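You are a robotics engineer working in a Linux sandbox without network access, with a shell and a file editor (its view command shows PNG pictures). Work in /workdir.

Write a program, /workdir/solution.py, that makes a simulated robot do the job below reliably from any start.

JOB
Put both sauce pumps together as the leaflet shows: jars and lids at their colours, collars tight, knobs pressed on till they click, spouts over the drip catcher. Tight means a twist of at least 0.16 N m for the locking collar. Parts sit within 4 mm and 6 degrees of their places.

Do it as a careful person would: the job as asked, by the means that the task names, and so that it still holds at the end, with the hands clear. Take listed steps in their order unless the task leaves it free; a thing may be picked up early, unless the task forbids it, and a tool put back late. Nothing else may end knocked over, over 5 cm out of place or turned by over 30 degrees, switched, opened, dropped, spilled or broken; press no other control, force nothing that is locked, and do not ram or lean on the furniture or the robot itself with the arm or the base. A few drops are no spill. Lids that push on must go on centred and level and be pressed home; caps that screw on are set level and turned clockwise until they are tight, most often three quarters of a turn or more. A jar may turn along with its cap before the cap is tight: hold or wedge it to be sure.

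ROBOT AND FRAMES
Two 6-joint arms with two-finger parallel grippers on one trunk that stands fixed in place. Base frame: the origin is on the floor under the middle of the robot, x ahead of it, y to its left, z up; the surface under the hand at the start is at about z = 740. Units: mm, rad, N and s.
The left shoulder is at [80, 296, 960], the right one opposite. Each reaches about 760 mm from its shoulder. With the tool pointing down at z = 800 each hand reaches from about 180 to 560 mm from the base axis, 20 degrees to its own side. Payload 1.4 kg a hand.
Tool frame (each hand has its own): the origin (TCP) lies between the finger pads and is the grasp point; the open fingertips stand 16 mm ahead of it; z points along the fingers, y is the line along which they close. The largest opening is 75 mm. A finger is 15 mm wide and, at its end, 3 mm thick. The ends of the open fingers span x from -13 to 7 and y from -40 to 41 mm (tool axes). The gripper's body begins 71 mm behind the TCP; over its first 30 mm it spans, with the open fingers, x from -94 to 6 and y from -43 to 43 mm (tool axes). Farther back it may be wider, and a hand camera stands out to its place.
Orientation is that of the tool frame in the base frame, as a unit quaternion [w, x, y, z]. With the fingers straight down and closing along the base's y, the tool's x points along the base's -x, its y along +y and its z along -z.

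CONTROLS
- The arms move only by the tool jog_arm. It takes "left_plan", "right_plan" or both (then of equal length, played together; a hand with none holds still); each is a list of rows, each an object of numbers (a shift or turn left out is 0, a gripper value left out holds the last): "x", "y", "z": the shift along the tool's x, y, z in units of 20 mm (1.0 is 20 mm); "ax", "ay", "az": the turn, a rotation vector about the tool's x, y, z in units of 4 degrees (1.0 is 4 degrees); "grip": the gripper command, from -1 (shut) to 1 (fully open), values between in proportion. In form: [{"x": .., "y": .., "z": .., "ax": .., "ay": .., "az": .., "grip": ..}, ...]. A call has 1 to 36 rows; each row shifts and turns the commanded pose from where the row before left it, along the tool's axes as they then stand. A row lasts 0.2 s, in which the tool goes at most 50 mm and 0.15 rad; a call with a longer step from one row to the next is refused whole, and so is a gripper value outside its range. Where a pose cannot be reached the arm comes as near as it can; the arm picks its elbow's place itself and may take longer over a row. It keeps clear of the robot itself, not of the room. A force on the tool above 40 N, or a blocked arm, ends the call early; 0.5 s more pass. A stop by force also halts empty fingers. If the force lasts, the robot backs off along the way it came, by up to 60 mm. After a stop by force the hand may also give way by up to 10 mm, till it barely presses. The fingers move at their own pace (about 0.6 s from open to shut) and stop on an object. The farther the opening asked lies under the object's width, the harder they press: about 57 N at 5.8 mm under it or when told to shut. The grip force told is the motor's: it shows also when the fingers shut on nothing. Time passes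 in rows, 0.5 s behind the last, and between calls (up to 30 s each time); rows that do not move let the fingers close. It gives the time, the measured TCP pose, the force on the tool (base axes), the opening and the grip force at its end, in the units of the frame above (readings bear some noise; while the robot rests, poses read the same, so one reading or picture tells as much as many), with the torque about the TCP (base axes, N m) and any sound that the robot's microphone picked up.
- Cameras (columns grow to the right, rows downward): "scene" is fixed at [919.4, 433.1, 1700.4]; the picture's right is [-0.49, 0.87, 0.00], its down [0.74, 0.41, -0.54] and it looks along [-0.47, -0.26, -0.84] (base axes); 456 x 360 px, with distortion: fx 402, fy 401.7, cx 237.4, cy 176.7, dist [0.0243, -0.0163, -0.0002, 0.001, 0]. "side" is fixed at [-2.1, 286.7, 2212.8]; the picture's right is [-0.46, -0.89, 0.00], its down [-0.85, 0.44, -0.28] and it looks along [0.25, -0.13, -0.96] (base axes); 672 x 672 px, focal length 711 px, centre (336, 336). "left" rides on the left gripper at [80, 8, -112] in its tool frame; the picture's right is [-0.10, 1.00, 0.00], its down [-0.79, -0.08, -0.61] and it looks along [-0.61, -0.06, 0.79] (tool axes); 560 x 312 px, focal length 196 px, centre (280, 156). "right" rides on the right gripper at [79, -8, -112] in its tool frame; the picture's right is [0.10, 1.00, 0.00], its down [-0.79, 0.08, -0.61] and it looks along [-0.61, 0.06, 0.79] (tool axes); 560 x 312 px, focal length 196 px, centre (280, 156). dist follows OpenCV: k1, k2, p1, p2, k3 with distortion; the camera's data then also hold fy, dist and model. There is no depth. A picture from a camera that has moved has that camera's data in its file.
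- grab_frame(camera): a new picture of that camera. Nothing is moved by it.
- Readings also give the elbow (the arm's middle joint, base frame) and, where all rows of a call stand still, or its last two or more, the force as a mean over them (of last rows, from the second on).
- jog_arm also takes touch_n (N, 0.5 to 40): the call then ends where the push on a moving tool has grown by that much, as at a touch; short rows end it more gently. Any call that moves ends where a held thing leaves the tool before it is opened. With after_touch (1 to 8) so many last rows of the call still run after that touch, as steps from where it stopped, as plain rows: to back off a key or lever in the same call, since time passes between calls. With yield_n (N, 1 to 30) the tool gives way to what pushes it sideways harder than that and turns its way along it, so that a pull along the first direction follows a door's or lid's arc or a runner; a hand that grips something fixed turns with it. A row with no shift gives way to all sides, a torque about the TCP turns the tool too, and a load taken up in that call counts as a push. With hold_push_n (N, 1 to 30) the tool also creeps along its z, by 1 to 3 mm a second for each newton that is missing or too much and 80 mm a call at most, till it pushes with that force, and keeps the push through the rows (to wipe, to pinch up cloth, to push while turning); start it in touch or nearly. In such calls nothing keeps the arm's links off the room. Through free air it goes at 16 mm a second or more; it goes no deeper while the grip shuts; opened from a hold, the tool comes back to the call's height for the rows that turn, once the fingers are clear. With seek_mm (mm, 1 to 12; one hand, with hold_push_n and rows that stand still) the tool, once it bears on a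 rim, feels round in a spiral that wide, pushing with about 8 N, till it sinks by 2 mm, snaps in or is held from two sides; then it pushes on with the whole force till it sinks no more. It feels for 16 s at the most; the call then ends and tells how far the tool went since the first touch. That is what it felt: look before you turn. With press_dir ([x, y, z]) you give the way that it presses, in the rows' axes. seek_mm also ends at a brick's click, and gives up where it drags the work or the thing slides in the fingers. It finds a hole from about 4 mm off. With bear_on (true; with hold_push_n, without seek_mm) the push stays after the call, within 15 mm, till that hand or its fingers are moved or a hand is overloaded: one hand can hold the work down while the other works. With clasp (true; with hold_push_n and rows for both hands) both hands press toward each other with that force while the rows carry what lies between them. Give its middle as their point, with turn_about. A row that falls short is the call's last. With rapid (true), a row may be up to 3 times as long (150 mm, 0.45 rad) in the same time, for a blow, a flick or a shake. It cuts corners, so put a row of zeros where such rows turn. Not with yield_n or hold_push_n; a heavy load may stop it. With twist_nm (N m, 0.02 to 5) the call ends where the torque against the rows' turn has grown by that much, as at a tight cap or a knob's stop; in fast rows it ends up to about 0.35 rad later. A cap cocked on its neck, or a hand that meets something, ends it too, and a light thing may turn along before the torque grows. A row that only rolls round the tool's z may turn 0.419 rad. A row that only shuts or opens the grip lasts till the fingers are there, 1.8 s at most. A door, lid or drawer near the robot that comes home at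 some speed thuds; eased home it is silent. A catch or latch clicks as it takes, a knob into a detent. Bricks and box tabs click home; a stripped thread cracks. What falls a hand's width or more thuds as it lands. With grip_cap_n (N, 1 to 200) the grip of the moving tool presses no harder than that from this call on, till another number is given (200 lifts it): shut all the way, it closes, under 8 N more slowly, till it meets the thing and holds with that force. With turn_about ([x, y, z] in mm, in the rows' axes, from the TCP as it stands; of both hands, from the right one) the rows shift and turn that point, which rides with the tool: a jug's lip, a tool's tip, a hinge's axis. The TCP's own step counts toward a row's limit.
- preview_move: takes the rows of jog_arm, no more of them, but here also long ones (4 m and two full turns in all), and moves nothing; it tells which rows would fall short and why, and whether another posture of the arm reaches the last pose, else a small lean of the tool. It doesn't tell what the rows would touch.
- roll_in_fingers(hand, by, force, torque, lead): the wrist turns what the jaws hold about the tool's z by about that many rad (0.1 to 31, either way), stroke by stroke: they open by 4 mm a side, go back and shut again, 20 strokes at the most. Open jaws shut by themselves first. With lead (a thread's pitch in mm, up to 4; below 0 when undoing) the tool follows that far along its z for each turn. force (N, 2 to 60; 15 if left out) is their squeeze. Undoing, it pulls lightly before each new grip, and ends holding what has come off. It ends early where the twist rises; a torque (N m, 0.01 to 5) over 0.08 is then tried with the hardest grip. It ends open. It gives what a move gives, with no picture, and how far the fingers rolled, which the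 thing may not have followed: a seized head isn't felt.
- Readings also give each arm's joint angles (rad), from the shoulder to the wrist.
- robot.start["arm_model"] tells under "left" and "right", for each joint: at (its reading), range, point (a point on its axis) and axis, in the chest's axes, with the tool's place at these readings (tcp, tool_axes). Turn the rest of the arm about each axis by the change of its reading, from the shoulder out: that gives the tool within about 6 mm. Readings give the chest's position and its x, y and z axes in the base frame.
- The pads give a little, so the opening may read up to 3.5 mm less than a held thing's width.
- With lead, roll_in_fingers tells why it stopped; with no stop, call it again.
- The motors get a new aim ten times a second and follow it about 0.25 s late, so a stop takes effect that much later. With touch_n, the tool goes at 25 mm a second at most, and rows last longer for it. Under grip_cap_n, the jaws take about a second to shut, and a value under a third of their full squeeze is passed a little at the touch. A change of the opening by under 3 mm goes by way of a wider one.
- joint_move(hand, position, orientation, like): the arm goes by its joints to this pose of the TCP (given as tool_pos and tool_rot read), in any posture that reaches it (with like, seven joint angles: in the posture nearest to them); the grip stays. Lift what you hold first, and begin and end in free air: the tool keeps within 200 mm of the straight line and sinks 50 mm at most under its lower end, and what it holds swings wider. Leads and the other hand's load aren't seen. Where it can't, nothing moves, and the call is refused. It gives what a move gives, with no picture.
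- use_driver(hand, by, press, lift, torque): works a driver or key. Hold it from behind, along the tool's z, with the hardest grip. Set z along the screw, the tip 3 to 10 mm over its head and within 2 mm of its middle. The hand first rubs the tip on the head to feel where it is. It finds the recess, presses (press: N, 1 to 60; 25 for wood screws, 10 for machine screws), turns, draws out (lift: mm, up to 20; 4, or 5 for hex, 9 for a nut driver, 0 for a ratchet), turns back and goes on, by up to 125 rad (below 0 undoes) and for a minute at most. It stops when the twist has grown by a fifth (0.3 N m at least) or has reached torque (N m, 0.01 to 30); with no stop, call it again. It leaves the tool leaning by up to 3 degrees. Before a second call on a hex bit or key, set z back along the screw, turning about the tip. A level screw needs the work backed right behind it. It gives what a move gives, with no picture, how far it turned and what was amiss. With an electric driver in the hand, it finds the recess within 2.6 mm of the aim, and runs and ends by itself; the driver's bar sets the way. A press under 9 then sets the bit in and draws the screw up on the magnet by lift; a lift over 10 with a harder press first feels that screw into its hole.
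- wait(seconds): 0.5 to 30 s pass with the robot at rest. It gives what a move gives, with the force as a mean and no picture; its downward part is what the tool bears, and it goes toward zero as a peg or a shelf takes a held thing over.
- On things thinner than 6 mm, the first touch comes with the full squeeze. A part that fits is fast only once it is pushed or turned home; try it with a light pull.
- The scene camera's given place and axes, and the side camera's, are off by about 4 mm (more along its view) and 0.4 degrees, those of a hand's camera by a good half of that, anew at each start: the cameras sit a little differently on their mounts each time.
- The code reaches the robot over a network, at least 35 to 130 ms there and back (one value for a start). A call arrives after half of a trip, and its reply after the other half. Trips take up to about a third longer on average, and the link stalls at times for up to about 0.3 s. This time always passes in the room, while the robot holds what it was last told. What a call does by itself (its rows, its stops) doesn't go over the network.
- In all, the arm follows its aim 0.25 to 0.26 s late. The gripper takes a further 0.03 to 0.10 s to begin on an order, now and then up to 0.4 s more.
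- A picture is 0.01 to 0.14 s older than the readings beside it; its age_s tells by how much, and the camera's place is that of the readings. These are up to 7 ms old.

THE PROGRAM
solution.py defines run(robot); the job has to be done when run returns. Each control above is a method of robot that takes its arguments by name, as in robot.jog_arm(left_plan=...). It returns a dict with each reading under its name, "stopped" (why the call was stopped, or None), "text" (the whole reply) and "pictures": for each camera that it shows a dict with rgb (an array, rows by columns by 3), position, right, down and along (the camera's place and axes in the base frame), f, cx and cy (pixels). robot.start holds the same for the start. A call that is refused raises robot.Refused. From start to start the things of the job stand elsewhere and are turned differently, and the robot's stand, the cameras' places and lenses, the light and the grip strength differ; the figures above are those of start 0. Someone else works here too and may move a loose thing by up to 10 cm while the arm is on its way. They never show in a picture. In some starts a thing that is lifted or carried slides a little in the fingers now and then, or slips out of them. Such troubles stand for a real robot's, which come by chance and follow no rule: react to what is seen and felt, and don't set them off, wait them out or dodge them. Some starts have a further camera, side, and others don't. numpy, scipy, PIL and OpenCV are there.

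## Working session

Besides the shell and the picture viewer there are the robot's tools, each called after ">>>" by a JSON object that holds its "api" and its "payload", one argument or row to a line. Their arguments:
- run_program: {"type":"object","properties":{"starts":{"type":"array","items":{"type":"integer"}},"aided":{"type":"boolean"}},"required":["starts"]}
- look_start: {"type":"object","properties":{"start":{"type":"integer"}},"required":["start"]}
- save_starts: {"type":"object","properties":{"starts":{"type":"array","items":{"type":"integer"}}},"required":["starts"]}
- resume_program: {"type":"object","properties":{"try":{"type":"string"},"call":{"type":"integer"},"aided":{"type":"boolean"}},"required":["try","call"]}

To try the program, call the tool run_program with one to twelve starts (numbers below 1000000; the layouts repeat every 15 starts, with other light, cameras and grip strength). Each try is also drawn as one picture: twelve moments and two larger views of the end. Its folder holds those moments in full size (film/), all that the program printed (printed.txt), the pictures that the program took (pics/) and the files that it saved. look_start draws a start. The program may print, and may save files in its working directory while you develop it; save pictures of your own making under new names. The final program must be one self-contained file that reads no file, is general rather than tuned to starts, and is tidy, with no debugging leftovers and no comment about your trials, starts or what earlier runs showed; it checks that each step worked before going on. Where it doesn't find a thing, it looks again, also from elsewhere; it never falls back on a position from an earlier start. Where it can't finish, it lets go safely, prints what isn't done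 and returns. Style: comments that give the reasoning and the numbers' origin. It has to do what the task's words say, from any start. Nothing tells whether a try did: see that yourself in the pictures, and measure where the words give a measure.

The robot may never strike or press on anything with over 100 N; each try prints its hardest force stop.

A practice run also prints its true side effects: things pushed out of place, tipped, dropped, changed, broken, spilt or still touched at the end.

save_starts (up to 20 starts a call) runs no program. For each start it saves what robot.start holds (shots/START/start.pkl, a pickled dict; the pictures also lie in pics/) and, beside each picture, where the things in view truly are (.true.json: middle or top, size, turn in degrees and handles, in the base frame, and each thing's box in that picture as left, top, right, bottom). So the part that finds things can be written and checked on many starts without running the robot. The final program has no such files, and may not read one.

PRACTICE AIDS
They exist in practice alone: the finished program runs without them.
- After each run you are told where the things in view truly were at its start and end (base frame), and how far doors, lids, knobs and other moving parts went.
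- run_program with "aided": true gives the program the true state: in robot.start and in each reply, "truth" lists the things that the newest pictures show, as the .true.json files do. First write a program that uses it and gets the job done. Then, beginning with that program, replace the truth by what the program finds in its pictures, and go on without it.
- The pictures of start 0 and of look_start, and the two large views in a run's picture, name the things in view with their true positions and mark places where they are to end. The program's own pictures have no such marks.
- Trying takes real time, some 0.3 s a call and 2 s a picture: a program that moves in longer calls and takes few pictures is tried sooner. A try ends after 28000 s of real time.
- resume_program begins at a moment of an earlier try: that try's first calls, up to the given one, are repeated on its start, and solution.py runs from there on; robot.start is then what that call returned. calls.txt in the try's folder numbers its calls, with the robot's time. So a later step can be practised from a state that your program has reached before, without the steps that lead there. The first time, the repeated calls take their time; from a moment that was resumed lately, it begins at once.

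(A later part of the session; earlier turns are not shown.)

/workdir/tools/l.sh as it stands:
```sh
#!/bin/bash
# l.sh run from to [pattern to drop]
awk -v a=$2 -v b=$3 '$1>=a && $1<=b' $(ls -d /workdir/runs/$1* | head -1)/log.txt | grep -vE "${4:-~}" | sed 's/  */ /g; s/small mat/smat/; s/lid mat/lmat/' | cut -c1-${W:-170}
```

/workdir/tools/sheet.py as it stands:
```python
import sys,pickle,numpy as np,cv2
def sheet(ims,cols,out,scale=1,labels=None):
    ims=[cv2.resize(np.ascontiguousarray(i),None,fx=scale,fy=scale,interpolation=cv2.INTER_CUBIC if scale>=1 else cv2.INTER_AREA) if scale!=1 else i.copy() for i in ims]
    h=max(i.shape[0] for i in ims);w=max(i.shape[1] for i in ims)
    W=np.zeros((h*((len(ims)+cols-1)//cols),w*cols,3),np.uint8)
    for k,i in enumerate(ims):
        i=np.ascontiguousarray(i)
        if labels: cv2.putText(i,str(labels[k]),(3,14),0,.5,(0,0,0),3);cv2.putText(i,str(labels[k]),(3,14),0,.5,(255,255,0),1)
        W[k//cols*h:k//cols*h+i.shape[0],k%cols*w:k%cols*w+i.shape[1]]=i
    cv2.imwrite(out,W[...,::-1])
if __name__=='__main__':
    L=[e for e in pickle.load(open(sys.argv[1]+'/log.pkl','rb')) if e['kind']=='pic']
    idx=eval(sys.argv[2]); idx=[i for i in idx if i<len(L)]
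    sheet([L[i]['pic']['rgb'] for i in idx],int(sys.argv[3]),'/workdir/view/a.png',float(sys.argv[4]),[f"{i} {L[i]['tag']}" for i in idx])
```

```bash
cd /workdir; cat src/world.py src/parts.py src/filter.py
```

```text
# ---------------------------------------------------------------- where things are

LIFT = 22.0  # mm by which a part is lifted off the ground, and out of the plungers' holders, before it is carried off


class Thing(Node):
    """A part in the room. While it is held, its pose is kept in the frame of that hand's tool."""

    def __init__(self, kind, T):
        super().__init__(T)
        self.kind, self.shape, self.name = kind, kind.shape, kind.name
        self.holder = None
        self.parent = None  # the part that it sits in or on, once it is in its place
        self.lost = False  # it was not where it should be; till the next survey it still counts as an obstacle there
        self.rise = LIFT  # mm that it must go straight up to come free
        self.turned, self.tight = 0.0, False  # degrees by which it has been screwed on, and whether that is enough

    def pose(self):
        return self.T if self.holder is None else self.holder.pose() @ self.T


def own_axes(T, covariance):
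    """A covariance given along the room's axes, along the axes of T."""
    A = adjoint(frame(R=T[:3, :3].T))
    return A @ covariance @ A.T


class World:
    """The arms, the things and the latest pictures, all tied together in one filter."""

    def __init__(self, robot):
        self.robot, self.filter = robot, Filter()
        self.arms = {hand: Arm(robot, hand) for hand in SIDE}
        self.things, self.pictures = [], []
        self.red_side = None  # the sign of the red pocket's x in the stand's frame
        self.misses = []  # the kinds and places of things that were not there when a hand came for them
        for arm in self.arms.values():
            self.filter.put(arm, [], np.diag(ARM_SPREAD ** 2))
            self.filter.put(arm.mount, [], variances([2.3, 2.3, 3.0], 0.15))
            self.fit_mount(arm, Picture(robot.start['pictures'][arm.hand]))

    def other(self, arm):
        return next(a for a in self.arms.values() if a is not arm)

    def fit_mount(self, arm, picture):
        """The wide open fingers show where the camera sits."""
        fit = Fit([(picture, np.eye(4), [])], Fingers(arm.width), *self.filter.relation(arm.mount, ORIGIN))
        if fit.score > 0.55:
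            self.filter.observe(arm.mount, ORIGIN, fit.T, fit.information, fit.pull)

    def tool_error(self, arm):
        """The terms of the tool pose's error. The wobble is forgotten as the arm leaves the posture it was seen in."""
        kept = np.ones(len(ARM_SPREAD))
        kept[WOBBLE] = math.exp(-np.linalg.norm(arm.q - arm.last_q) / 0.8)
        arm.error, arm.last_q = arm.error * kept, arm.q
        self.filter.put(arm, [(arm, np.diag(kept))], np.diag((1 - kept ** 2) * ARM_SPREAD ** 2))
        return arm.sensitivity()

    def look(self, arm):
        picture = Picture(self.robot.grab_frame(camera=arm.hand)['pictures'][arm.hand])
        error = adjoint(inv(arm.mount.T)) @ self.tool_error(arm)
        picture.T, picture.arm = arm.pose() @ arm.mount.T, arm
        picture.covered = hand_mask(picture, arm.mount.T, arm.width)
        self.filter.put(picture, [(arm, error), (arm.mount, np.eye(6))], variances(0.15, 0.03))
        self.pictures.append(picture)
        return picture

    def forget_pictures(self):
        while self.pictures:
            self.filter.drop(self.pictures.pop())

    def add(self, kind, T, covariance):
        thing = Thing(kind, T)
        self.things.append(thing)
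        self.filter.put(thing, [], covariance)
        return thing

    def remove(self, thing):
        self.things.remove(thing)
        self.filter.drop(thing)

    def put(self, thing, T, covariance, holder=None):
        """Starts afresh on a thing's pose: in the room, or in the frame of the holder's tool."""
        if thing.holder:
            thing.holder.held = None
        thing.T, thing.holder, thing.parent = T, holder, None
        if holder:
            holder.held = thing
        self.filter.put(thing, [], self.spinless(thing.kind, covariance))

    def offer(self, thing):
        """A part that is held out at rest counts as a thing in the room, as well known as the hand that holds it."""
        arm = thing.holder
        error = adjoint(inv(thing.T)) @ self.tool_error(arm)
        thing.T, thing.holder = thing.pose(), None
        self.filter.put(thing, [(thing, np.eye(6)), (arm, error)], variances(0, 0))

    def lose(self, thing):
        self.misses.append((thing.kind, apply(thing.T, thing.shape.middle)))
        thing.lost = not thing.parent and len(self.family(thing)) == 1

    def missed(self, kind, T=None):
        """How often a part of this kind has been lost: at about that pose, or anywhere."""
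        return sum(k is kind and (T is None or math.dist(at, apply(T, kind.shape.middle)) < 15) for k, at in self.misses)

    def move(self, thing, T, covariance):
        """The thing has been found at another place, with all that rides on it."""
        change = T @ inv(thing.T)
        for member in self.family(thing):
            member.T = change @ member.T
        self.loosen(thing, covariance)

    def tie(self, thing, parent, local, play):
        """The thing has that pose in its parent's frame, but for the play."""
        self.put(thing, parent.T @ local, play)
        self.filter.put(thing, [(parent, adjoint(inv(local)))], self.spinless(thing.kind, play))
        thing.parent = parent

    def family(self, thing):
        """The thing and all that rides on it."""
        return [thing] + [t for child in self.things if child.parent is thing for t in self.family(child)]

    def loosen(self, thing, covariance):
        """The thing may have shifted by so much, and what rides on it along with it."""
        shove = Node(thing.T)
        self.filter.put(shove, [], self.spinless(thing.kind, covariance))
        for member in self.family(thing):
            self.filter.put(member, [(member, np.eye(6)), (shove, adjoint(inv(member.T) @ thing.T))], variances(0, 0))
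        self.filter.drop(shove)

    def named(self, name):
        return [thing for thing in self.things if thing.name == name]

    def in_camera(self, picture, thing):
        return inv(picture.arm.mount.T) @ thing.T if thing.holder is picture.arm else inv(picture.T) @ thing.pose()

    def in_the_way(self, picture, shape, T, but=None):
        """The shapes and poses of the things that may hide a shape at T, all in the picture's frame."""
        middle, others = apply(T, shape.middle), [(FOOT_PLATE, inv(picture.T))] if picture.T[0, 3] < 170 else []
        for other in self.things:
            U = self.in_camera(picture, other)
            if other is not but and bar_distance(apply(U, [other.shape.middle]), (0, 0, 0), middle, other.shape.radius)[0] < shape.radius:
                others.append((other.shape, U))
        return others

    def fit(self, picture, thing):
        """A held part that has slid down by some 5 mm would still fit along its upright edges, so that is tried as well."""
        T, covariance = self.filter.relation(picture.arm.mount if thing.holder else picture, thing)
        views = [(picture, np.eye(4), self.in_the_way(picture, thing.shape, T, thing))]
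        fit = Fit(views, thing.shape, T, covariance)
        if thing.holder and fit.count > 40:
            slide = np.r_[5 * thing.pose()[2, :3], 0, 0, 0]
            slid = Fit(views, thing.shape, T, covariance + np.outer(slide, slide))
            if slid.score > fit.score + 0.06:
                note('SLID', fit.score, slid.score)
                self.loosen(thing, np.outer(slide, slide))
                return slid
        return fit

    def accept(self, picture, thing, fit):
        self.filter.observe(picture.arm.mount if thing.holder else picture, thing, fit.T, fit.information, fit.pull)

    def study(self, picture, things=None):
        """Fits the things, the largest first, and takes in the good fits. Gives each thing's fit."""
        fits = {}
        for thing in sorted(self.things if things is None else things, key=lambda t: -t.shape.radius):
            if thing.holder in (None, picture.arm):
                fit = fits[thing] = self.fit(picture, thing)
                fit.good = fit.count > 20 and fit.score > thing.kind.least_score and fit.surprise < 5
                if fit.good:
                    self.accept(picture, thing, fit)
        return fits

    def mats(self):
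        return [thing for thing in self.things if thing.kind.tint == 'green']

    def ground(self, xy):
        """Height of the table or mat at each of the places."""
        z = np.full(len(xy), TABLE)
        for mat in self.mats():
            z[np.abs((xy - mat.T[:2, 3]) @ mat.T[:2, :2]).max(1) < 150] = TABLE + MAT
        return z

    def on_table(self, xy, margin):
        mat, (left, right, front, back) = self.mats()[0].T, FREE_TABLE
        local = (xy - mat[:2, 3]) @ mat[:2, :2]
        return ((local > [left + margin, front + margin]) & (local < [right - margin, back - margin])).all(-1)

    def underside(self, kind, T):
        """The ground's heights under the part's lowest points."""
        p = apply(T, kind.cloud)
        return self.ground(p[p[:, 2] < p[:, 2].min() + 6, :2])

    def over_stand(self, kind, T):
        return kind.name != 'stand' and any(np.abs(apply(inv(stand.T) @ T, kind.shape.middle)[:2]).max() < 93 for stand in self.named('stand'))

    def grounded(self, kind, T):
        """A scanned pose, moved up or down if it has come to lie over other ground."""
        lowest = apply(T, kind.cloud)[:, 2].min()
        if lowest > TABLE + MAT + 3 or self.over_stand(kind, T):
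            return T
        return shifted(T, UP * (self.underside(kind, T).mean() - lowest))

    def resting(self, kind, T, mm, deg):
        """Covariance of a resting part's pose. It is level, unless it lies across the edge of a mat or on the stand, or
        is a large one that may have been dropped on something."""
        ground = np.hstack([self.underside(kind, shifted(T, (x, y, 0))) for x in (-mm, mm) for y in (-mm, mm)])
        propped = np.ptp(ground) or self.over_stand(kind, T) or 40 < kind.shape.radius < 100 and self.missed(kind)
        rise, lean = (0.7 * mm, deg) if propped else (0.3, 0.15)
        if kind.name == 'spout':
            rise, lean = max(rise, 1.0), max(lean, 2.0)
        middle = frame(apply(T, kind.shape.middle))
        A = adjoint(inv(T) @ middle)
        return self.spinless(kind, A @ variances([mm, mm, rise], [lean, lean, deg]) @ A.T)

    @staticmethod
    def spinless(kind, covariance):
        """A round part's turn about its axis can't be seen and does not matter, so it is held fixed."""
        free = np.array([1, 1, 1, kind.name != 'ball', kind.name != 'ball', not kind.round], float)
        return covariance * np.outer(free, free) + variances(0.01, 0.01)


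# ---------------------------------------------------------------- the parts

# Sizes were measured in close pictures. Each part's frame has its origin under its middle, z up, y to the back.
TABLE, MAT = 740.0, 8.0
POCKET_X, POCKET_Y, POCKET_FLOOR = 50.2, 31.3, 10.0
TRAY_Y, TRAY_FLOOR = -61.0, 7.0
BARREL_Y, RISER_Y = 20.0, -28.0


def outline_of(corners):
    return list(zip(corners, corners[1:] + corners[:1]))


STAND = Shape([prism(0, 31.55, 95, 61.95, 0, 52), prism(0, -61.95, 95, 31.55, 0, 13)],
              [prism(s * POCKET_X, POCKET_Y, 28.5, 53.4, POCKET_FLOOR, 52) for s in (-1, 1)]
              + [prism(0, TRAY_Y, 82.5, 27.3, TRAY_FLOOR, 13)], step=3.1,
              lines=[line for s in (-1, 1) for line in outline_of(
                  [(s * x, -30.4, z) for x, z in ((20, 32.5), (80, 32.5), (80, 48), (20, 48))])])
JAR = Shape([prism(0, 0, 26.7, 51.7, 0, 85, 6.5)], [prism(0, 0, 24.3, 49.3, 3, 85, 5)], step=2.6)
LID = Shape([prism(0, 0, 28, 53, 0.5, 9)], [disc(0, BARREL_Y, 15.7, 0.5, 9), disc(0, RISER_Y, 10.1, 0.5, 9)], step=2.1)
BODY = Shape([prism(0, 0, 23, 48, 0, 7.3, 8), disc(0, BARREL_Y, 14.8, 7.3, 104), disc(0, RISER_Y, 9.5, 7.3, 92.3)],
             [disc(0, BARREL_Y, 10.8, 10, 104), disc(0, RISER_Y, 5.8, 60, 92.3)], step=2.1)
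CATCHER = Shape([prism(0, 0, 79.8, 24.8, 0, 18, 7)], [prism(0, 0, 77.8, 22.8, 2, 18, 6)], step=2.6)
CATCHER.rows = CATCHER.rows[CATCHER.rows[:, 2] != 2]  # its floor rounds into its walls, so no edge shows there
PLUNGER = Shape([disc(0, 0, 10.4, 0, 16), disc(0, 0, 4.9, 16, 89)], step=2.1)
BALL = Shape([], bars=[((0, 0, 0), (0, 0, 0), 6.9)], ball=6.9)
SPRING = Shape([disc(0, 0, 10.1, -22.2, 22.2)], step=1.6, slack=0.4,
               core=(np.array([(x, y, z) for x in (-7, 7) for y in (-7, 7) for z in np.linspace(-22, 22, 20)]), np.ones((80, 3)) / 3 ** 0.5))
COLLAR = Shape([disc(0, 0, 19.9, 0, 18.7)], [disc(0, 0, 5.7, 15.5, 18.7), disc(0, 0, 15.5, 0, 15.5)], step=1.6)
KNOB = Shape([disc(0, 0, 9, 0, 13.5), disc(0, 0, 15.2, 13.5, 22.3)], step=1.6)
SPOUT_AXIS = np.array([(0, 0, 0), (0, 0, 34)] + [(0, -14 + 14 * math.cos(a), 48 + 14 * math.sin(a)) for a in np.linspace(0, math.pi / 2, 4)]
                      + [(0, -57 - 8 * math.sin(a), 54 + 8 * math.cos(a)) for a in np.linspace(0, math.pi / 2, 3)] + [(0, -65, 42)])
SPOUT_LEGS = list(zip(SPOUT_AXIS, SPOUT_AXIS[1:]))
SPOUT = Shape([disc(0, 0, 5.4, 0, 24), disc(0, 0, 9, 24, 28), disc(0, 0, 5.9, 28, 34), disc(0, -65, 5.9, 42, 54)],
              bars=[(a, b, 5.9) for a, b in SPOUT_LEGS[1:-1]], step=1.6,
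              tube=(np.vstack([spread(a, b, 1.0) for a, b in SPOUT_LEGS]),
                    np.array([unit(b - a) for a, b in SPOUT_LEGS for _ in spread(a, b, 1.0)]), 5.7))
PLUNGER_HOLDERS = [(-116.7, 105.6), (-46.7, 105.6)]
SPOUT_HOLDERS = [(42.7, 116.6), (114.4, 116.6)]
# In the small mat's frame: the table as far as it is free, as left, right, front and back. It stands in a corner of
# the room, and a tray of cloths stands on its right end.
FREE_TABLE = (-887, 283, -199, 605)
SURROUNDINGS = np.array([prism(-1387, 0, 500, 2000, -800, 2000), prism(0, 1105, 2000, 500, -800, 2000), prism(483, -20, 200, 205, -800, 80)])
FOOT_PLATE = Shape([prism(-140, 0, 302, 435, 780, 859)], step=100.0)  # the robot's own; it can hide the table's near edge
LID_RAILS = [(105.5, -74.8), (105.5, 68.3)]
SMALL_MAT = Shape([prism(0, 0, 150, 150, 0, MAT)] + [disc(x, y, 14.4, MAT, 18.7) for x, y in PLUNGER_HOLDERS]
                  + [disc(x, -40, 6.7, MAT, 19.5) for x in (-116.4, -56.4)]
                  + [disc(x, y, 10, MAT, 33) for x, y in SPOUT_HOLDERS],
                  [disc(x, y, 5.8, 10, 33) for x, y in SPOUT_HOLDERS]
                  + [disc(x, y, 10.9, MAT, 18.7) for x, y in PLUNGER_HOLDERS], step=4.1)
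LID_MAT = Shape([prism(0, 0, 150, 150, 0, MAT)]
                + [prism(x, y + s * 42.5, 36, 4, MAT, 19.5) for x, y in LID_RAILS for s in (-1, 1)], step=4.1)
LEAFLET = Shape([prism(0, 0, 210, 149.5, -2, 0)], step=8.0,
                lines=[((x, -142.5, 0), (x, 119.5, 0)) for x in (-101, 0, 101)] + [((-202, y, 0), (202, y, 0)) for y in (-55.5, 32, 119.5)])


class Kind:
    """What is known of a kind of part: how many there are, its tint, the poses in which it usually rests on level
    ground, and those in which it may land after a fall. With each pose goes the turn about the vertical after which
    it looks the same (0 if it is round)."""

    def __init__(self, name, count, shape, tint, rests, falls=(), round_=False, step=4.0, least_score=0.38):
        self.name, self.count, self.shape, self.tint, self.rests, self.round = name, count, shape, tint, rests, round_
        self.cloud, self.step = shape.surface(step), step
        self.least_score = least_score  # the share of its edges that a picture has to show
        self.falls = [(lifted(-(self.cloud @ R[2]).min(), R), period) for R, period in falls]
        self.holders = {'plunger': PLUNGER_HOLDERS, 'spout': SPOUT_HOLDERS}.get(name, [])
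        self.set_down = rests[:2 if name in ('spring', 'spout') else 1]
        # A spout that is held upright can't be laid flat; it is leant over as far as the hand goes, and let fall the rest.
        self.topples = [(lifted(5.5, rot_y(s * 58)), 360) for s in (-1, 1)] if name == 'spout' else []


def lifted(z, R=None):
    return frame((0, 0, z), R)


LEVEL, UPSIDE_DOWN = np.eye(4), rot_y(180)
FIXED = ('small mat', 'lid mat', 'leaflet')
KINDS = {k.name: k for k in [
    Kind('small mat', 1, SMALL_MAT, 'green', [(LEVEL, 360)]),
    Kind('lid mat', 1, LID_MAT, 'green', [(LEVEL, 360)]),
    Kind('leaflet', 1, LEAFLET, 'grey', [(lifted(142, rot_x(66)), 360)], step=10.0, least_score=0.3),
    *[Kind(colour + ' jar', 1, JAR, colour, [(LEVEL, 180)], [(rot_y(90), 360), (rot_x(90), 360)], least_score=0.3)
      for colour in ('red', 'yellow')],
    *[Kind(colour + ' lid', 1, LID, colour, [(LEVEL, 360), (lifted(12), 360)]) for colour in ('red', 'yellow')],
    Kind('stand', 1, STAND, 'grey', [(LEVEL, 360)]),
    Kind('catcher', 1, CATCHER, 'dark', [(LEVEL, 180)], least_score=0.35),
    Kind('body', 2, BODY, 'grey', [(LEVEL, 360)], [(R, 360) for R in (rot_y(95), rot_y(-95), rot_x(97), rot_x(-98))], step=3.0),
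    Kind('collar', 2, COLLAR, 'dark', [(LEVEL, 0)], [(UPSIDE_DOWN, 0), (rot_y(90), 360)], True, 3.0),
    Kind('knob', 2, KNOB, 'dark', [(LEVEL, 0)], [(UPSIDE_DOWN, 0), (rot_y(90), 360), (rot_y(65), 360)], True, 3.0),
    Kind('plunger', 2, PLUNGER, 'grey', [(LEVEL, 0)], [(rot_y(94.3), 360)], True, 3.0),
    Kind('spout', 2, SPOUT, 'grey', [(lifted(10.8, rot_y(s * 95)), 360) for s in (-1, 1)], step=3.0, least_score=0.35),
    Kind('spring', 2, SPRING, 'grey', [(lifted(22.5), 0), (lifted(10.4, rot_y(90)), 180)], (), True, 3.0, 0.32),
    Kind('ball', 2, BALL, 'grey', [(lifted(7), 0)], (), True, 3.0, 0.32)]}


# ---------------------------------------------------------------- keeping track of what is uncertain

class Node:
    """A pose that is refined by nudges along its own axes."""

    def __init__(self, T):
        self.T = T

    def correct(self, step):
        self.T = nudge(self.T, step)


ORIGIN = Node(np.eye(4))


def variances(mm, deg):
    """Covariance of a nudge from its spreads; each is one number or three."""
    return np.diag(np.concatenate([np.ones(3) * mm, np.ones(3) * np.radians(deg)]) ** 2 + 1e-10)


class Filter:
    """One Kalman filter over the arms' errors, the cameras' mounts, the pictures' poses and the things' poses. As it
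    knows how their errors go together, a look at the work makes the hand's place against that work exact, even
    though neither is known well in the room. An error is written as terms: pairs of a member and a matrix."""

    def __init__(self):
        self.index, self.P = {}, np.zeros((0, 0))

    def matrix(self, terms, size=6):
        J = np.zeros((size, len(self.P)))
        for member, D in terms:
            if member in self.index:
                J[:, self.index[member]] += D
        return J

    def put(self, member, terms, noise):
        """From now on the member's error is that of the terms, plus fresh noise."""
        J = self.matrix(terms, len(noise))
        shared = J @ self.P
        own = shared @ J.T + noise
        if member not in self.index:
            self.index[member] = len(self.P) + np.arange(len(noise))
            self.P = np.pad(self.P, (0, len(noise)))
        at = self.index[member]
        self.P[at, :J.shape[1]], self.P[:J.shape[1], at] = shared, shared.T
        self.P[np.ix_(at, at)] = (own + own.T) / 2

    def loosen(self, member, noise):
        self.put(member, [(member, np.eye(len(noise)))], noise)

    def drop(self, member):
        keep = np.ones(len(self.P), bool)
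        keep[self.index.pop(member, [])] = False
        self.P = self.P[np.ix_(keep, keep)]
        self.index = {m: np.cumsum(keep)[at] - 1 for m, at in self.index.items()}

    def covariance(self, terms):
        J = self.matrix(terms)
        C = J @ self.P @ J.T
        return (C + C.T) / 2 + variances(0.01, 0.003)

    def relation(self, a, b):
        """The pose of node b in the frame of node a, and its covariance."""
        T = inv(a.T) @ b.T
        return T, self.covariance([(b, np.eye(6)), (a, -adjoint(inv(T)))])

    def observe(self, a, b, T, information, pull=np.zeros(6)):
        """Takes in that b has the pose T in the frame of a. It is done thrice over, as the first steps are large."""
        step = np.zeros(len(self.P))
        for _ in range(3):
            A, B = [nudge(n.T, step[self.index[n]]) if n in self.index else n.T for n in (a, b)]
            J = self.matrix([(b, np.eye(6)), (a, -adjoint(inv(B) @ A))])
            shared = self.P @ J.T
            gain = shared @ np.linalg.inv(np.eye(6) + information @ J @ shared)
            step = gain @ (information @ (gap(inv(A) @ B, T) + J @ step) + pull)
        self.P -= gain @ information @ shared.T
        self.P = (self.P + self.P.T) / 2
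        for member, at in self.index.items():
            member.correct(step[at])
```

```bash
cd /workdir; ls runs | tail -40; grep -E 'LEG|TROUB|SITS|in hand|press|width' runs/040_start59/log.txt | tail -40 | cut -c1-200
```

```text
032_start16
032_start17
032_start18
032_start20
032_start21
032_start22
032_start24
032_start28
033_start13
033_start2
034_start18
035_start16
036_start28
037_start28
038_start31
038_start33
038_start34
038_start35
038_start37
038_start38
038_start39
038_start43
039_start45
039_start47
039_start48
039_start50
039_start51
039_start55
039_start56
039_start58
040_start57
040_start59
040_start61
040_start63
040_start64
040_start66
040_start67
040_start68
040_start69
040_start73
 376  640 LEG plunger [ 494.9 -134.9  747.4] right True False 0.60 9.80
 384  652 width 8.70 9.80 59.30
 386  653 in hand [-0.7  0.1 -0.8][ 0.2  1.  -0.2]
 398  667 SITS 0.65 63.17 [-0.1 -0.1 -0.4][ 0.4 -0.3 -0. ]
 398  667 LEG collar [ 291.2 -242.8  749.1] right False False 1.90 39.60
 407  684 width 39.80 39.60 59.10
 409  685 in hand [ 1.   0.1 -0.5][ 0.2 -2.1  0.1]
 416  694 LEG collar [418.7 -59.5 748. ] left True False 0.40 39.60
 427  714 width 39.80 39.60 59.00
 429  716 in hand [0.6 0.1 0.6][ 0.  -2.5 -0. ]
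 495  869 LEG collar [ 225.9 -262.6  746.7] right False False 2.90 39.60
 503  882 width 39.20 39.60 58.70
 505  883 in hand [ 1.9 -0.  -2.8][ 0.2 -0.9 -0.4]
 512  892 LEG collar [421.4 -59.8 748.1] left True False 0.70 39.60
 520  909 width 39.50 39.60 58.80
 522  910 in hand [ 0.3  0.1 -0.6][ 0.1 -2.9 -0.2]
 586 1060 LEG knob [ 359.7 -235.8  748.5] right True False 1.20 30.40
 593 1070 width 29.10 30.40 58.80
 595 1072 in hand [1.7 0.  0.6][ 0.4  0.3 -0.2]
 606 1088 LEG knob [ 376.9 -293.2  748.5] right True False 0.50 30.40
 613 1099 width 29.40 30.40 59.30
 615 1100 in hand [ 0.1  0.  -0.9][0.3 0.1 0.6]
 627 1117 LEG spout [ 387.6 -202.6  759.1] right False True 5.40 10.80
 633 1131 width 9.80 10.80 58.70
 635 1133 in hand [ 0.7  0.1 -0.5][-0.2  0.6  0.9]
 647 1158 width 10.90 11.80 59.60
 651 1167 in hand [-0.3  0.6  2.3][ 0.4  0.4 -0.4]
 661 1183 press [ 0.4 -0.4 -0. ] [-1.6  2.2  6.4] set()
 662 1184 press [ 1.  -3.9 -0.3] [-1.9  1.8  9.1] set()
 663 1185 press [ 2.  -5.9 -0.4] [-1.9  1.8  9.5] set()
 667 1189 SITS 0.67 200.27 [ 0.4 -0.4 -1.5][0.8 1.2 4.2]
 667 1189 LEG spout [ 648.3 -335.9  748.7] right False True 6.40 10.80
 678 1204 width 9.50 10.80 59.10
 680 1206 in hand [-1.6 -0.2 -0.3][-0.3 -0.5  0.4]
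 689 1223 width 10.90 11.80 59.30
 693 1229 in hand [-0.8 -0.4 -1. ][-0.2  0.5  0. ]
 703 1245 press [ 0.4  0.2 -0.2] [ 0.9 -1.4  4.6] set()
 704 1246 press [ 1.4  0.8 -0.4] [-0.5 -1.5  4.9] set()
 705 1247 press [ 1.3  0.6 -0.6] [-0.7 -0.2  4.8] set()
 709 1250 SITS 0.50 164.47 [ 0.3 -0.3 -1.4][ 1.1 -0.4 -0.5]
```

```bash
cd /workdir; W=170 bash tools/l.sh 040_start63 0 100000 | tail -60; cat src/dev.py | head -110
```

```text
 731 1203 fit smat:0.49/353/s2.0 spout:0.42/242/s2.5
 733 1206 down [-1.7 -0.3 3. ]
 736 1210 fit smat:0.53/421/s1.6 spout:0.36/329/s3.3
 736 1210 MARK 18 cpu 138
 736 1210 LEG spout [ 363.5 -232.5 752.8] right False True 4.60 10.80
 739 1215 fit smat:0.63/301/s1.5 spout:0.39/354/s0.6
 739 1215 change [ 0.3 -0.1 -1.1][-1.4 0.4 -0.5]
 740 1217 at [-0.1 0.3 11.3]
 741 1217 fit smat:0.50/268/s1.7 spout:0.39/352/s1.9
 741 1217 seen [-0.8 0.4 12.1]
 745 1222 settled [-0.7 0. 11.6]
 746 1224 TROUBLE the right hand does not get at the spout
 746 1224 MARK 18 cpu 139
 746 1224 LEG spout [ 363.2 -232.3 754. ] right False True 4.90 10.80
 749 1227 fit smat:0.59/237/s1.3 spout:0.43/347/s1.2
 749 1227 change [ 2.5 -0.3 -1.5][-2.4 0.2 -0.6]
 750 1229 at [-1. -0.6 4.2]
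 751 1229 fit smat:0.61/229/s1.4 spout:0.41/349/s1.6
 751 1229 seen [-1.7 -0.7 3.7]
 755 1234 settled [-2. -0.4 3.7]
 756 1235 width 10.90 10.80 51.80
 758 1236 fit smat:0.60/230/s1.7 spout:0.47/315/s1.2
 758 1236 in hand [ 4.2 -0.1 -2.1][0.2 1.2 1.2]
 760 1240 fit smat:0.56/47/s1.9 spout:0.49/315/s1.7
 763 1244 fit smat:0.55/390/s2.8 spout:0.27/245/s2.5!
 764 1244 fit smat:0.56/390/s1.1 spout:0.48/212/s3.4
 764 1244 change [-0.1 -8.5 8.7][-16.7 2.6 0.4]
 765 1248 at [ 0.6 2. -0.9]
 766 1248 fit smat:0.53/421/s1.6 spout:0.22/219/s2.7!
 766 1248 seen [-0.2 1.2 -1.2]
 770 1253 settled [1.1 1.2 0.3]
 771 1254 width 15.10 11.80 51.20
 773 1256 TROUBLE the spout was not passed over: the spout was lost from sight
 773 1256 MARK 18 cpu 141
 777 1269 down [-0.5 -0.3 -0.5]
 780 1272 fit smat:0.57/288/s1.0 spout:0.40/347/s0.6
 780 1272 LEG spout [ 440.2 -215.4 759.3] right False True 3.90 10.80
 783 1274 fit smat:0.60/297/s1.7 spout:0.45/351/s0.8
 783 1274 change [-0. -0. -1.2][ 0.1 -2.2 -0.6]
 784 1277 at [-2.1 -2.3 0.9]
 785 1277 fit smat:0.59/187/s1.0 spout:0.39/350/s0.8
 785 1277 seen [-2.4 -1.4 -0.2]
 789 1282 settled [-0.2 -0.2 -1.2]
 790 1283 width 10.40 10.80 52.50
 792 1284 fit smat:0.58/258/s1.6 spout:0.36/317/s3.7
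 792 1284 in hand [ 4.6 -0.3 2. ][ 0.2 -0.6 0.3]
 794 1289 fit smat:0.55/87/s2.3 spout:0.41/310/s4.0
 797 1294 fit smat:0.57/274/s0.7 spout:0.26/255/s3.1!
 798 1294 fit smat:0.54/274/s2.0 spout:0.56/203/s3.6
 798 1294 change [-3.1 -4.5 10.4][-17.1 1.8 -1.2]
 799 1299 at [0.6 0.6 4.1]
 800 1299 fit smat:0.56/310/s0.8 spout:0.26/252/s3.6!
 800 1299 seen [0.6 0.6 3.9]
 801 1300 settled [ 1.3 -0.4 -0.3]
 802 1301 width 14.30 11.80 52.10
 804 1303 << jog_arm {'right hand out of reach, approached as far as the arm can': 'row 2 (row 2: the arm would meet the other arm; short by 14.0 mm and 0.0 rad)'}
 804 1303 TROUBLE the right arm was stopped: out of reach
 804 1303 MARK 18 cpu 145
 804 1303 Traceback (most recent call last):
 804 1303 END cpu 146 MB 1021


# ---------------------------------------------------------------- development only
import os, sys, pickle, time, glob, json, traceback, io
np.set_printoptions(precision=1, suppress=True, linewidth=200)
cv2.setNumThreads(1)
CONF = {}
LOG = open('log.txt', 'w', buffering=1)
START = int(os.getcwd().split('start')[-1].split('_')[0]) if 'start' in os.getcwd() else -1
T0 = time.time()
class Proxy:
    def __init__(s, robot, n=0): s.r, s.n, s.start, s.Refused, s.t, s.truth = robot, n, robot.start, robot.Refused, robot.start.get('time_s', 0), None
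    def fresh(s, a, b):
        new = 'hardest' not in a or s.__dict__.get(a) != b
        s.__dict__[a] = b
        return new
    def __getattr__(s, name):
        f = getattr(s.r, name)
        def call(**k):
            if s.n > CONF.get('calls', 1300) or time.time() - T0 > 60 * CONF.get('minutes', 30): os._exit(0) if s.n > 2500 else None; s.n += 1; raise Stop
            r = f(**k); s.n += 1; s.t = r.get('time_s', s.t)
            if r.get('truth'): s.truth = r['truth']
            extra = {a: b for a, b in r.items() if not a.startswith(('left_', 'right_', 'chest')) and a not in ('text', 'pictures', 'truth', 'time_s') and b and name != 'grab_frame' and 'allow a turn' not in a and a not in ('stops so far', 'head pan, tilt') and PX.fresh(a, b)}
            if extra: note('   <<', name, str({a: b for a, b in extra.items() if not a.startswith('stopped in')}).replace('; the commanded pose is now the measured one', ''))
            return r
        return call
def fmt(v):
    if isinstance(v, np.floating): v = float(v)
    if isinstance(v, np.ndarray) and v.shape == (6,): return f'{v[:3]}{np.degrees(v[3:])}'
    return f'{v:.2f}' if isinstance(v, float) else str(v)
def note(*a): print(f'{PX.n:4d} {PX.t:4.0f}', *map(fmt, a), file=LOG)
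def trace(*a):
    if CONF.get('trace', 1): note('      ~', *a)
class Save(pickle.Pickler):
    def persistent_id(s, o):
        if isinstance(o, type) and globals().get(o.__name__) is o: return ('class', o.__name__)
        if isinstance(o, Kind): return ('kind', o.name)
        if isinstance(o, Shape): return ('shape', next(k.name for k in KINDS.values() if k.shape is o))
        if isinstance(o, Proxy): return ('robot', 0)
        if isinstance(o, dict) and 'red jar' in o and isinstance(o['red jar'], Grips): return ('grips', 0)
        if isinstance(o, dict) and 'text' in o: return ('reply', 0)
class Load(pickle.Unpickler):
    def persistent_load(s, p):
        k, n = p
        return globals()[n] if k == 'class' else KINDS[n] if k == 'kind' else KINDS[n].shape if k == 'shape' else PX if k == 'robot' else all_grips() if k == 'grips' else {}
class Stop(BaseException): pass
def mark(job):
    Save(open(f'state_{PX.n}.pkl', 'wb')).dump(job)
    placed_ = [t.name for t in job.world.things if t.parent]
    note('MARK', len(placed_), 'cpu', round(time.process_time()))
    if job.sited and len(placed_) >= CONF.get('stop', 99): raise Stop
def _get(s): return {k: v for k, v in s.__dict__.items() if k not in ('gx', 'gy', 'fields', 'tints')}
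def _set(s, d):
    Picture.__init__(s, dict(rgb=d['rgb'], f=d['f'], cx=0, cy=0, position=[0, 0, 0], right=[1, 0, 0], down=[0, 1, 0], along=[0, 0, 1])); s.__dict__.update(d)
Picture.__getstate__, Picture.__setstate__ = _get, _set
_find_all = Finder.find_all
def find_all(self):
    if LAGS: Save(open(f'survey_{PX.n}.pkl', 'wb')).dump((self.world, PX.truth))
    t = time.process_time(); _find_all(self)
    note('FOUND in', round(time.process_time() - t), 'missing', [k.name for k in KINDS.values() if self.missing(k)], 'loose', ' '.join(f"{t.name}{tuple(apply(t.T, t.shape.middle)[:2].round().astype(int).tolist())}t{180 - tilt_of(t.T):.0f}".replace(' ', '') for t in self.world.things if not t.parent and t.name not in FIXED))
Finder.find_all = find_all
_study = World.study
def study(self, picture, things=None):
    fits = _study(self, picture, things)
    if len(self.pictures) == 1:
        note('   fit', ' '.join(f"{t.name}:{f.score:.2f}/{f.count:.0f}" + (f"/s{f.surprise:.1f}" if f.count else '') + ('' if f.good else '!') for t, f in fits.items()))
        os.makedirs('looks', exist_ok=True)
        uv = [(np.vstack([e.uv for e, _ in f.seen]).astype(np.float16), f.found.astype(np.float16)) for f in fits.values() if f.count]
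        pickle.dump(dict(rgb=picture.rgb, uv=uv, T=picture.T, hand=picture.arm.hand, width=picture.arm.width, mount=picture.arm.mount.T, truth=PX.truth,
                         things=[(t.name, self.in_camera(picture, t), bool(t.holder), t in fits) for t in self.things]), open(f'looks/{PX.n}.pkl', 'wb'))
    return fits
World.study = study
_follow = Arm.follow
LAGS = open('lags.txt', 'w', buffering=1) if 'start' in os.getcwd() else None
def follow(self, path, *a, **k):
    q0, l0 = self.q.copy(), self.lag.copy()
    Q = [self.joints_for(T) for T in path[-3:]]
    r = _follow(self, path, *a, **k)
    print(json.dumps(dict(n=PX.n, hand=self.hand, held=bool(self.held), rows=len(path), q0=q0.tolist(), l0=l0.tolist(), goal=[q.tolist() for q in Q], q=self.q.tolist(), lag=self.lag.tolist())), file=LAGS)
    return r
Arm.follow = follow
def run(robot):
    global PX
    resume = CONF.get('resume') if robot.start.get('time_s', 0) > 0 else None
    if resume and isinstance(resume[0], list): resume = next(r for r in resume if r[0].split('start')[1].split('_')[0] == str(START))
    if resume and len(resume) > 2: CONF['stop'] = resume[2]
    PX = Proxy(robot, resume[1] if resume else 0)
    try:
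        if resume:
            job = Load(open(f'/workdir/runs/{resume[0]}/state_{resume[1]}.pkl', 'rb')).load()
            for arm in job.world.arms.values(): arm.__dict__.setdefault('failures', []); arm.__dict__.setdefault('bumped', False)
            for t in job.world.things: t.__dict__.setdefault('lost', False); t.__dict__.setdefault('turned', 0)
            job.planner.__dict__.setdefault('slack', 0.0); job.planner.__dict__.setdefault('stopgaps', 0); job.planner.__dict__.setdefault('random', np.random.default_rng(0)); job.__dict__.setdefault('unconfirmed', []); job.__dict__.setdefault('draws', 0); job.world.__dict__.setdefault('misses', []); job.world.__dict__.setdefault('red_side', -1)
        else: job = Job(PX)
        if CONF.get('script'): exec(open(CONF['script']).read(), globals(), dict(job=job))
        else: job.do()
    except Stop: pass
    except Exception as e:
        note(traceback.format_exc()[-1500:]); print(repr(e))
    import resource
    note('END cpu', round(time.process_time()), 'MB', resource.getrusage(resource.RUSAGE_SELF).ru_maxrss // 1024)
```

```bash
cd /workdir; grep -E 'LEG|TROUB|FOUND|SITS|<<' runs/040_start63/log.txt | tail -32 | cut -c1-220; python3 tools/looks.py 040_start63 "[783,785,792,794,798,800]" 2 1.4
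```

```text
 279  417    << jog_arm {'heard': 'thud'}
 282  420 LEG ball [495.6 -36.6 754.8] right True False 0.60 13.80
 300  450 LEG spring [330.8 -80.  770.5] left True False 0.20 20.20
 320  487 LEG spring [417.8 520.8 770.5] left True False 0.20 20.20
 340  515 LEG plunger [540.9 -52.  747.5] left True False 1.30 9.80
 358  537 SITS 0.62 68.32 [ 0.1  0.  -1. ][-0.2  0.   0. ]
 358  537 LEG plunger [ 541.8 -122.   747.7] right True False 0.80 9.80
 379  564 SITS 0.58 67.89 [ 0.2  0.3 -0.6][ 0.3 -0.5  0. ]
 379  564 LEG collar [ 323.8 -214.7  749.1] right False False 1.70 39.60
 396  588 LEG collar [329.3 -80.8 748. ] left True False 0.20 39.60
 456  731    << jog_arm {'stopped': 'stopped in row 25 (left hand): the torque grew by the amount asked'}
 473  752    << jog_arm {'stopped': 'stopped in row 3 (left hand): the torque grew by the amount asked'}
 485  765 LEG collar [ 290.5 -314.2  747.4] right False False 1.80 39.60
 504  793 LEG collar [329.1 -78.9 748.1] left True False 0.30 39.60
 557  934    << jog_arm {'stopped': 'stopped in row 25 (left hand): the torque grew by the amount asked'}
 569  946 LEG knob [ 407.2 -204.   748. ] left True False 1.40 30.40
 589  973    << jog_arm {'heard': 'snap'}
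 592  978 LEG knob [ 478.9 -311.8  747.3] right True False 0.80 30.40
 636 1037    << jog_arm {'heard': 'snap'}
 639 1041 LEG spout [ 448.3 -149.3  760.5] right False True 5.00 10.80
 643 1046 TROUBLE the spout was lost from sight
 682 1098 FOUND in 10 missing [] loose stand(359,141)t0 spout(569,-274)t72 spout(465,-241)t99
 682 1098 LEG spout [ 429.  -212.9  762.9] right False True 4.70 10.80
 718 1164 SITS 0.63 217.11 [ 0.5 -0.1  2.3][ 2.1 -0.  -0.6]
 718 1164 LEG spout [ 613.7 -278.2  739.7] right False False 3.80 11.80
 736 1210 LEG spout [ 363.5 -232.5  752.8] right False True 4.60 10.80
 746 1224 TROUBLE the right hand does not get at the spout
 746 1224 LEG spout [ 363.2 -232.3  754. ] right False True 4.90 10.80
 773 1256 TROUBLE the spout was not passed over: the spout was lost from sight
 780 1272 LEG spout [ 440.2 -215.4  759.3] right False True 3.90 10.80
 804 1303    << jog_arm {'right hand out of reach, approached as far as the arm can': 'row 2 (row 2: the arm would meet the other arm; short by 14.0 mm and 0.0 rad)'}
 804 1303 TROUBLE the right arm was stopped: out of reach
```

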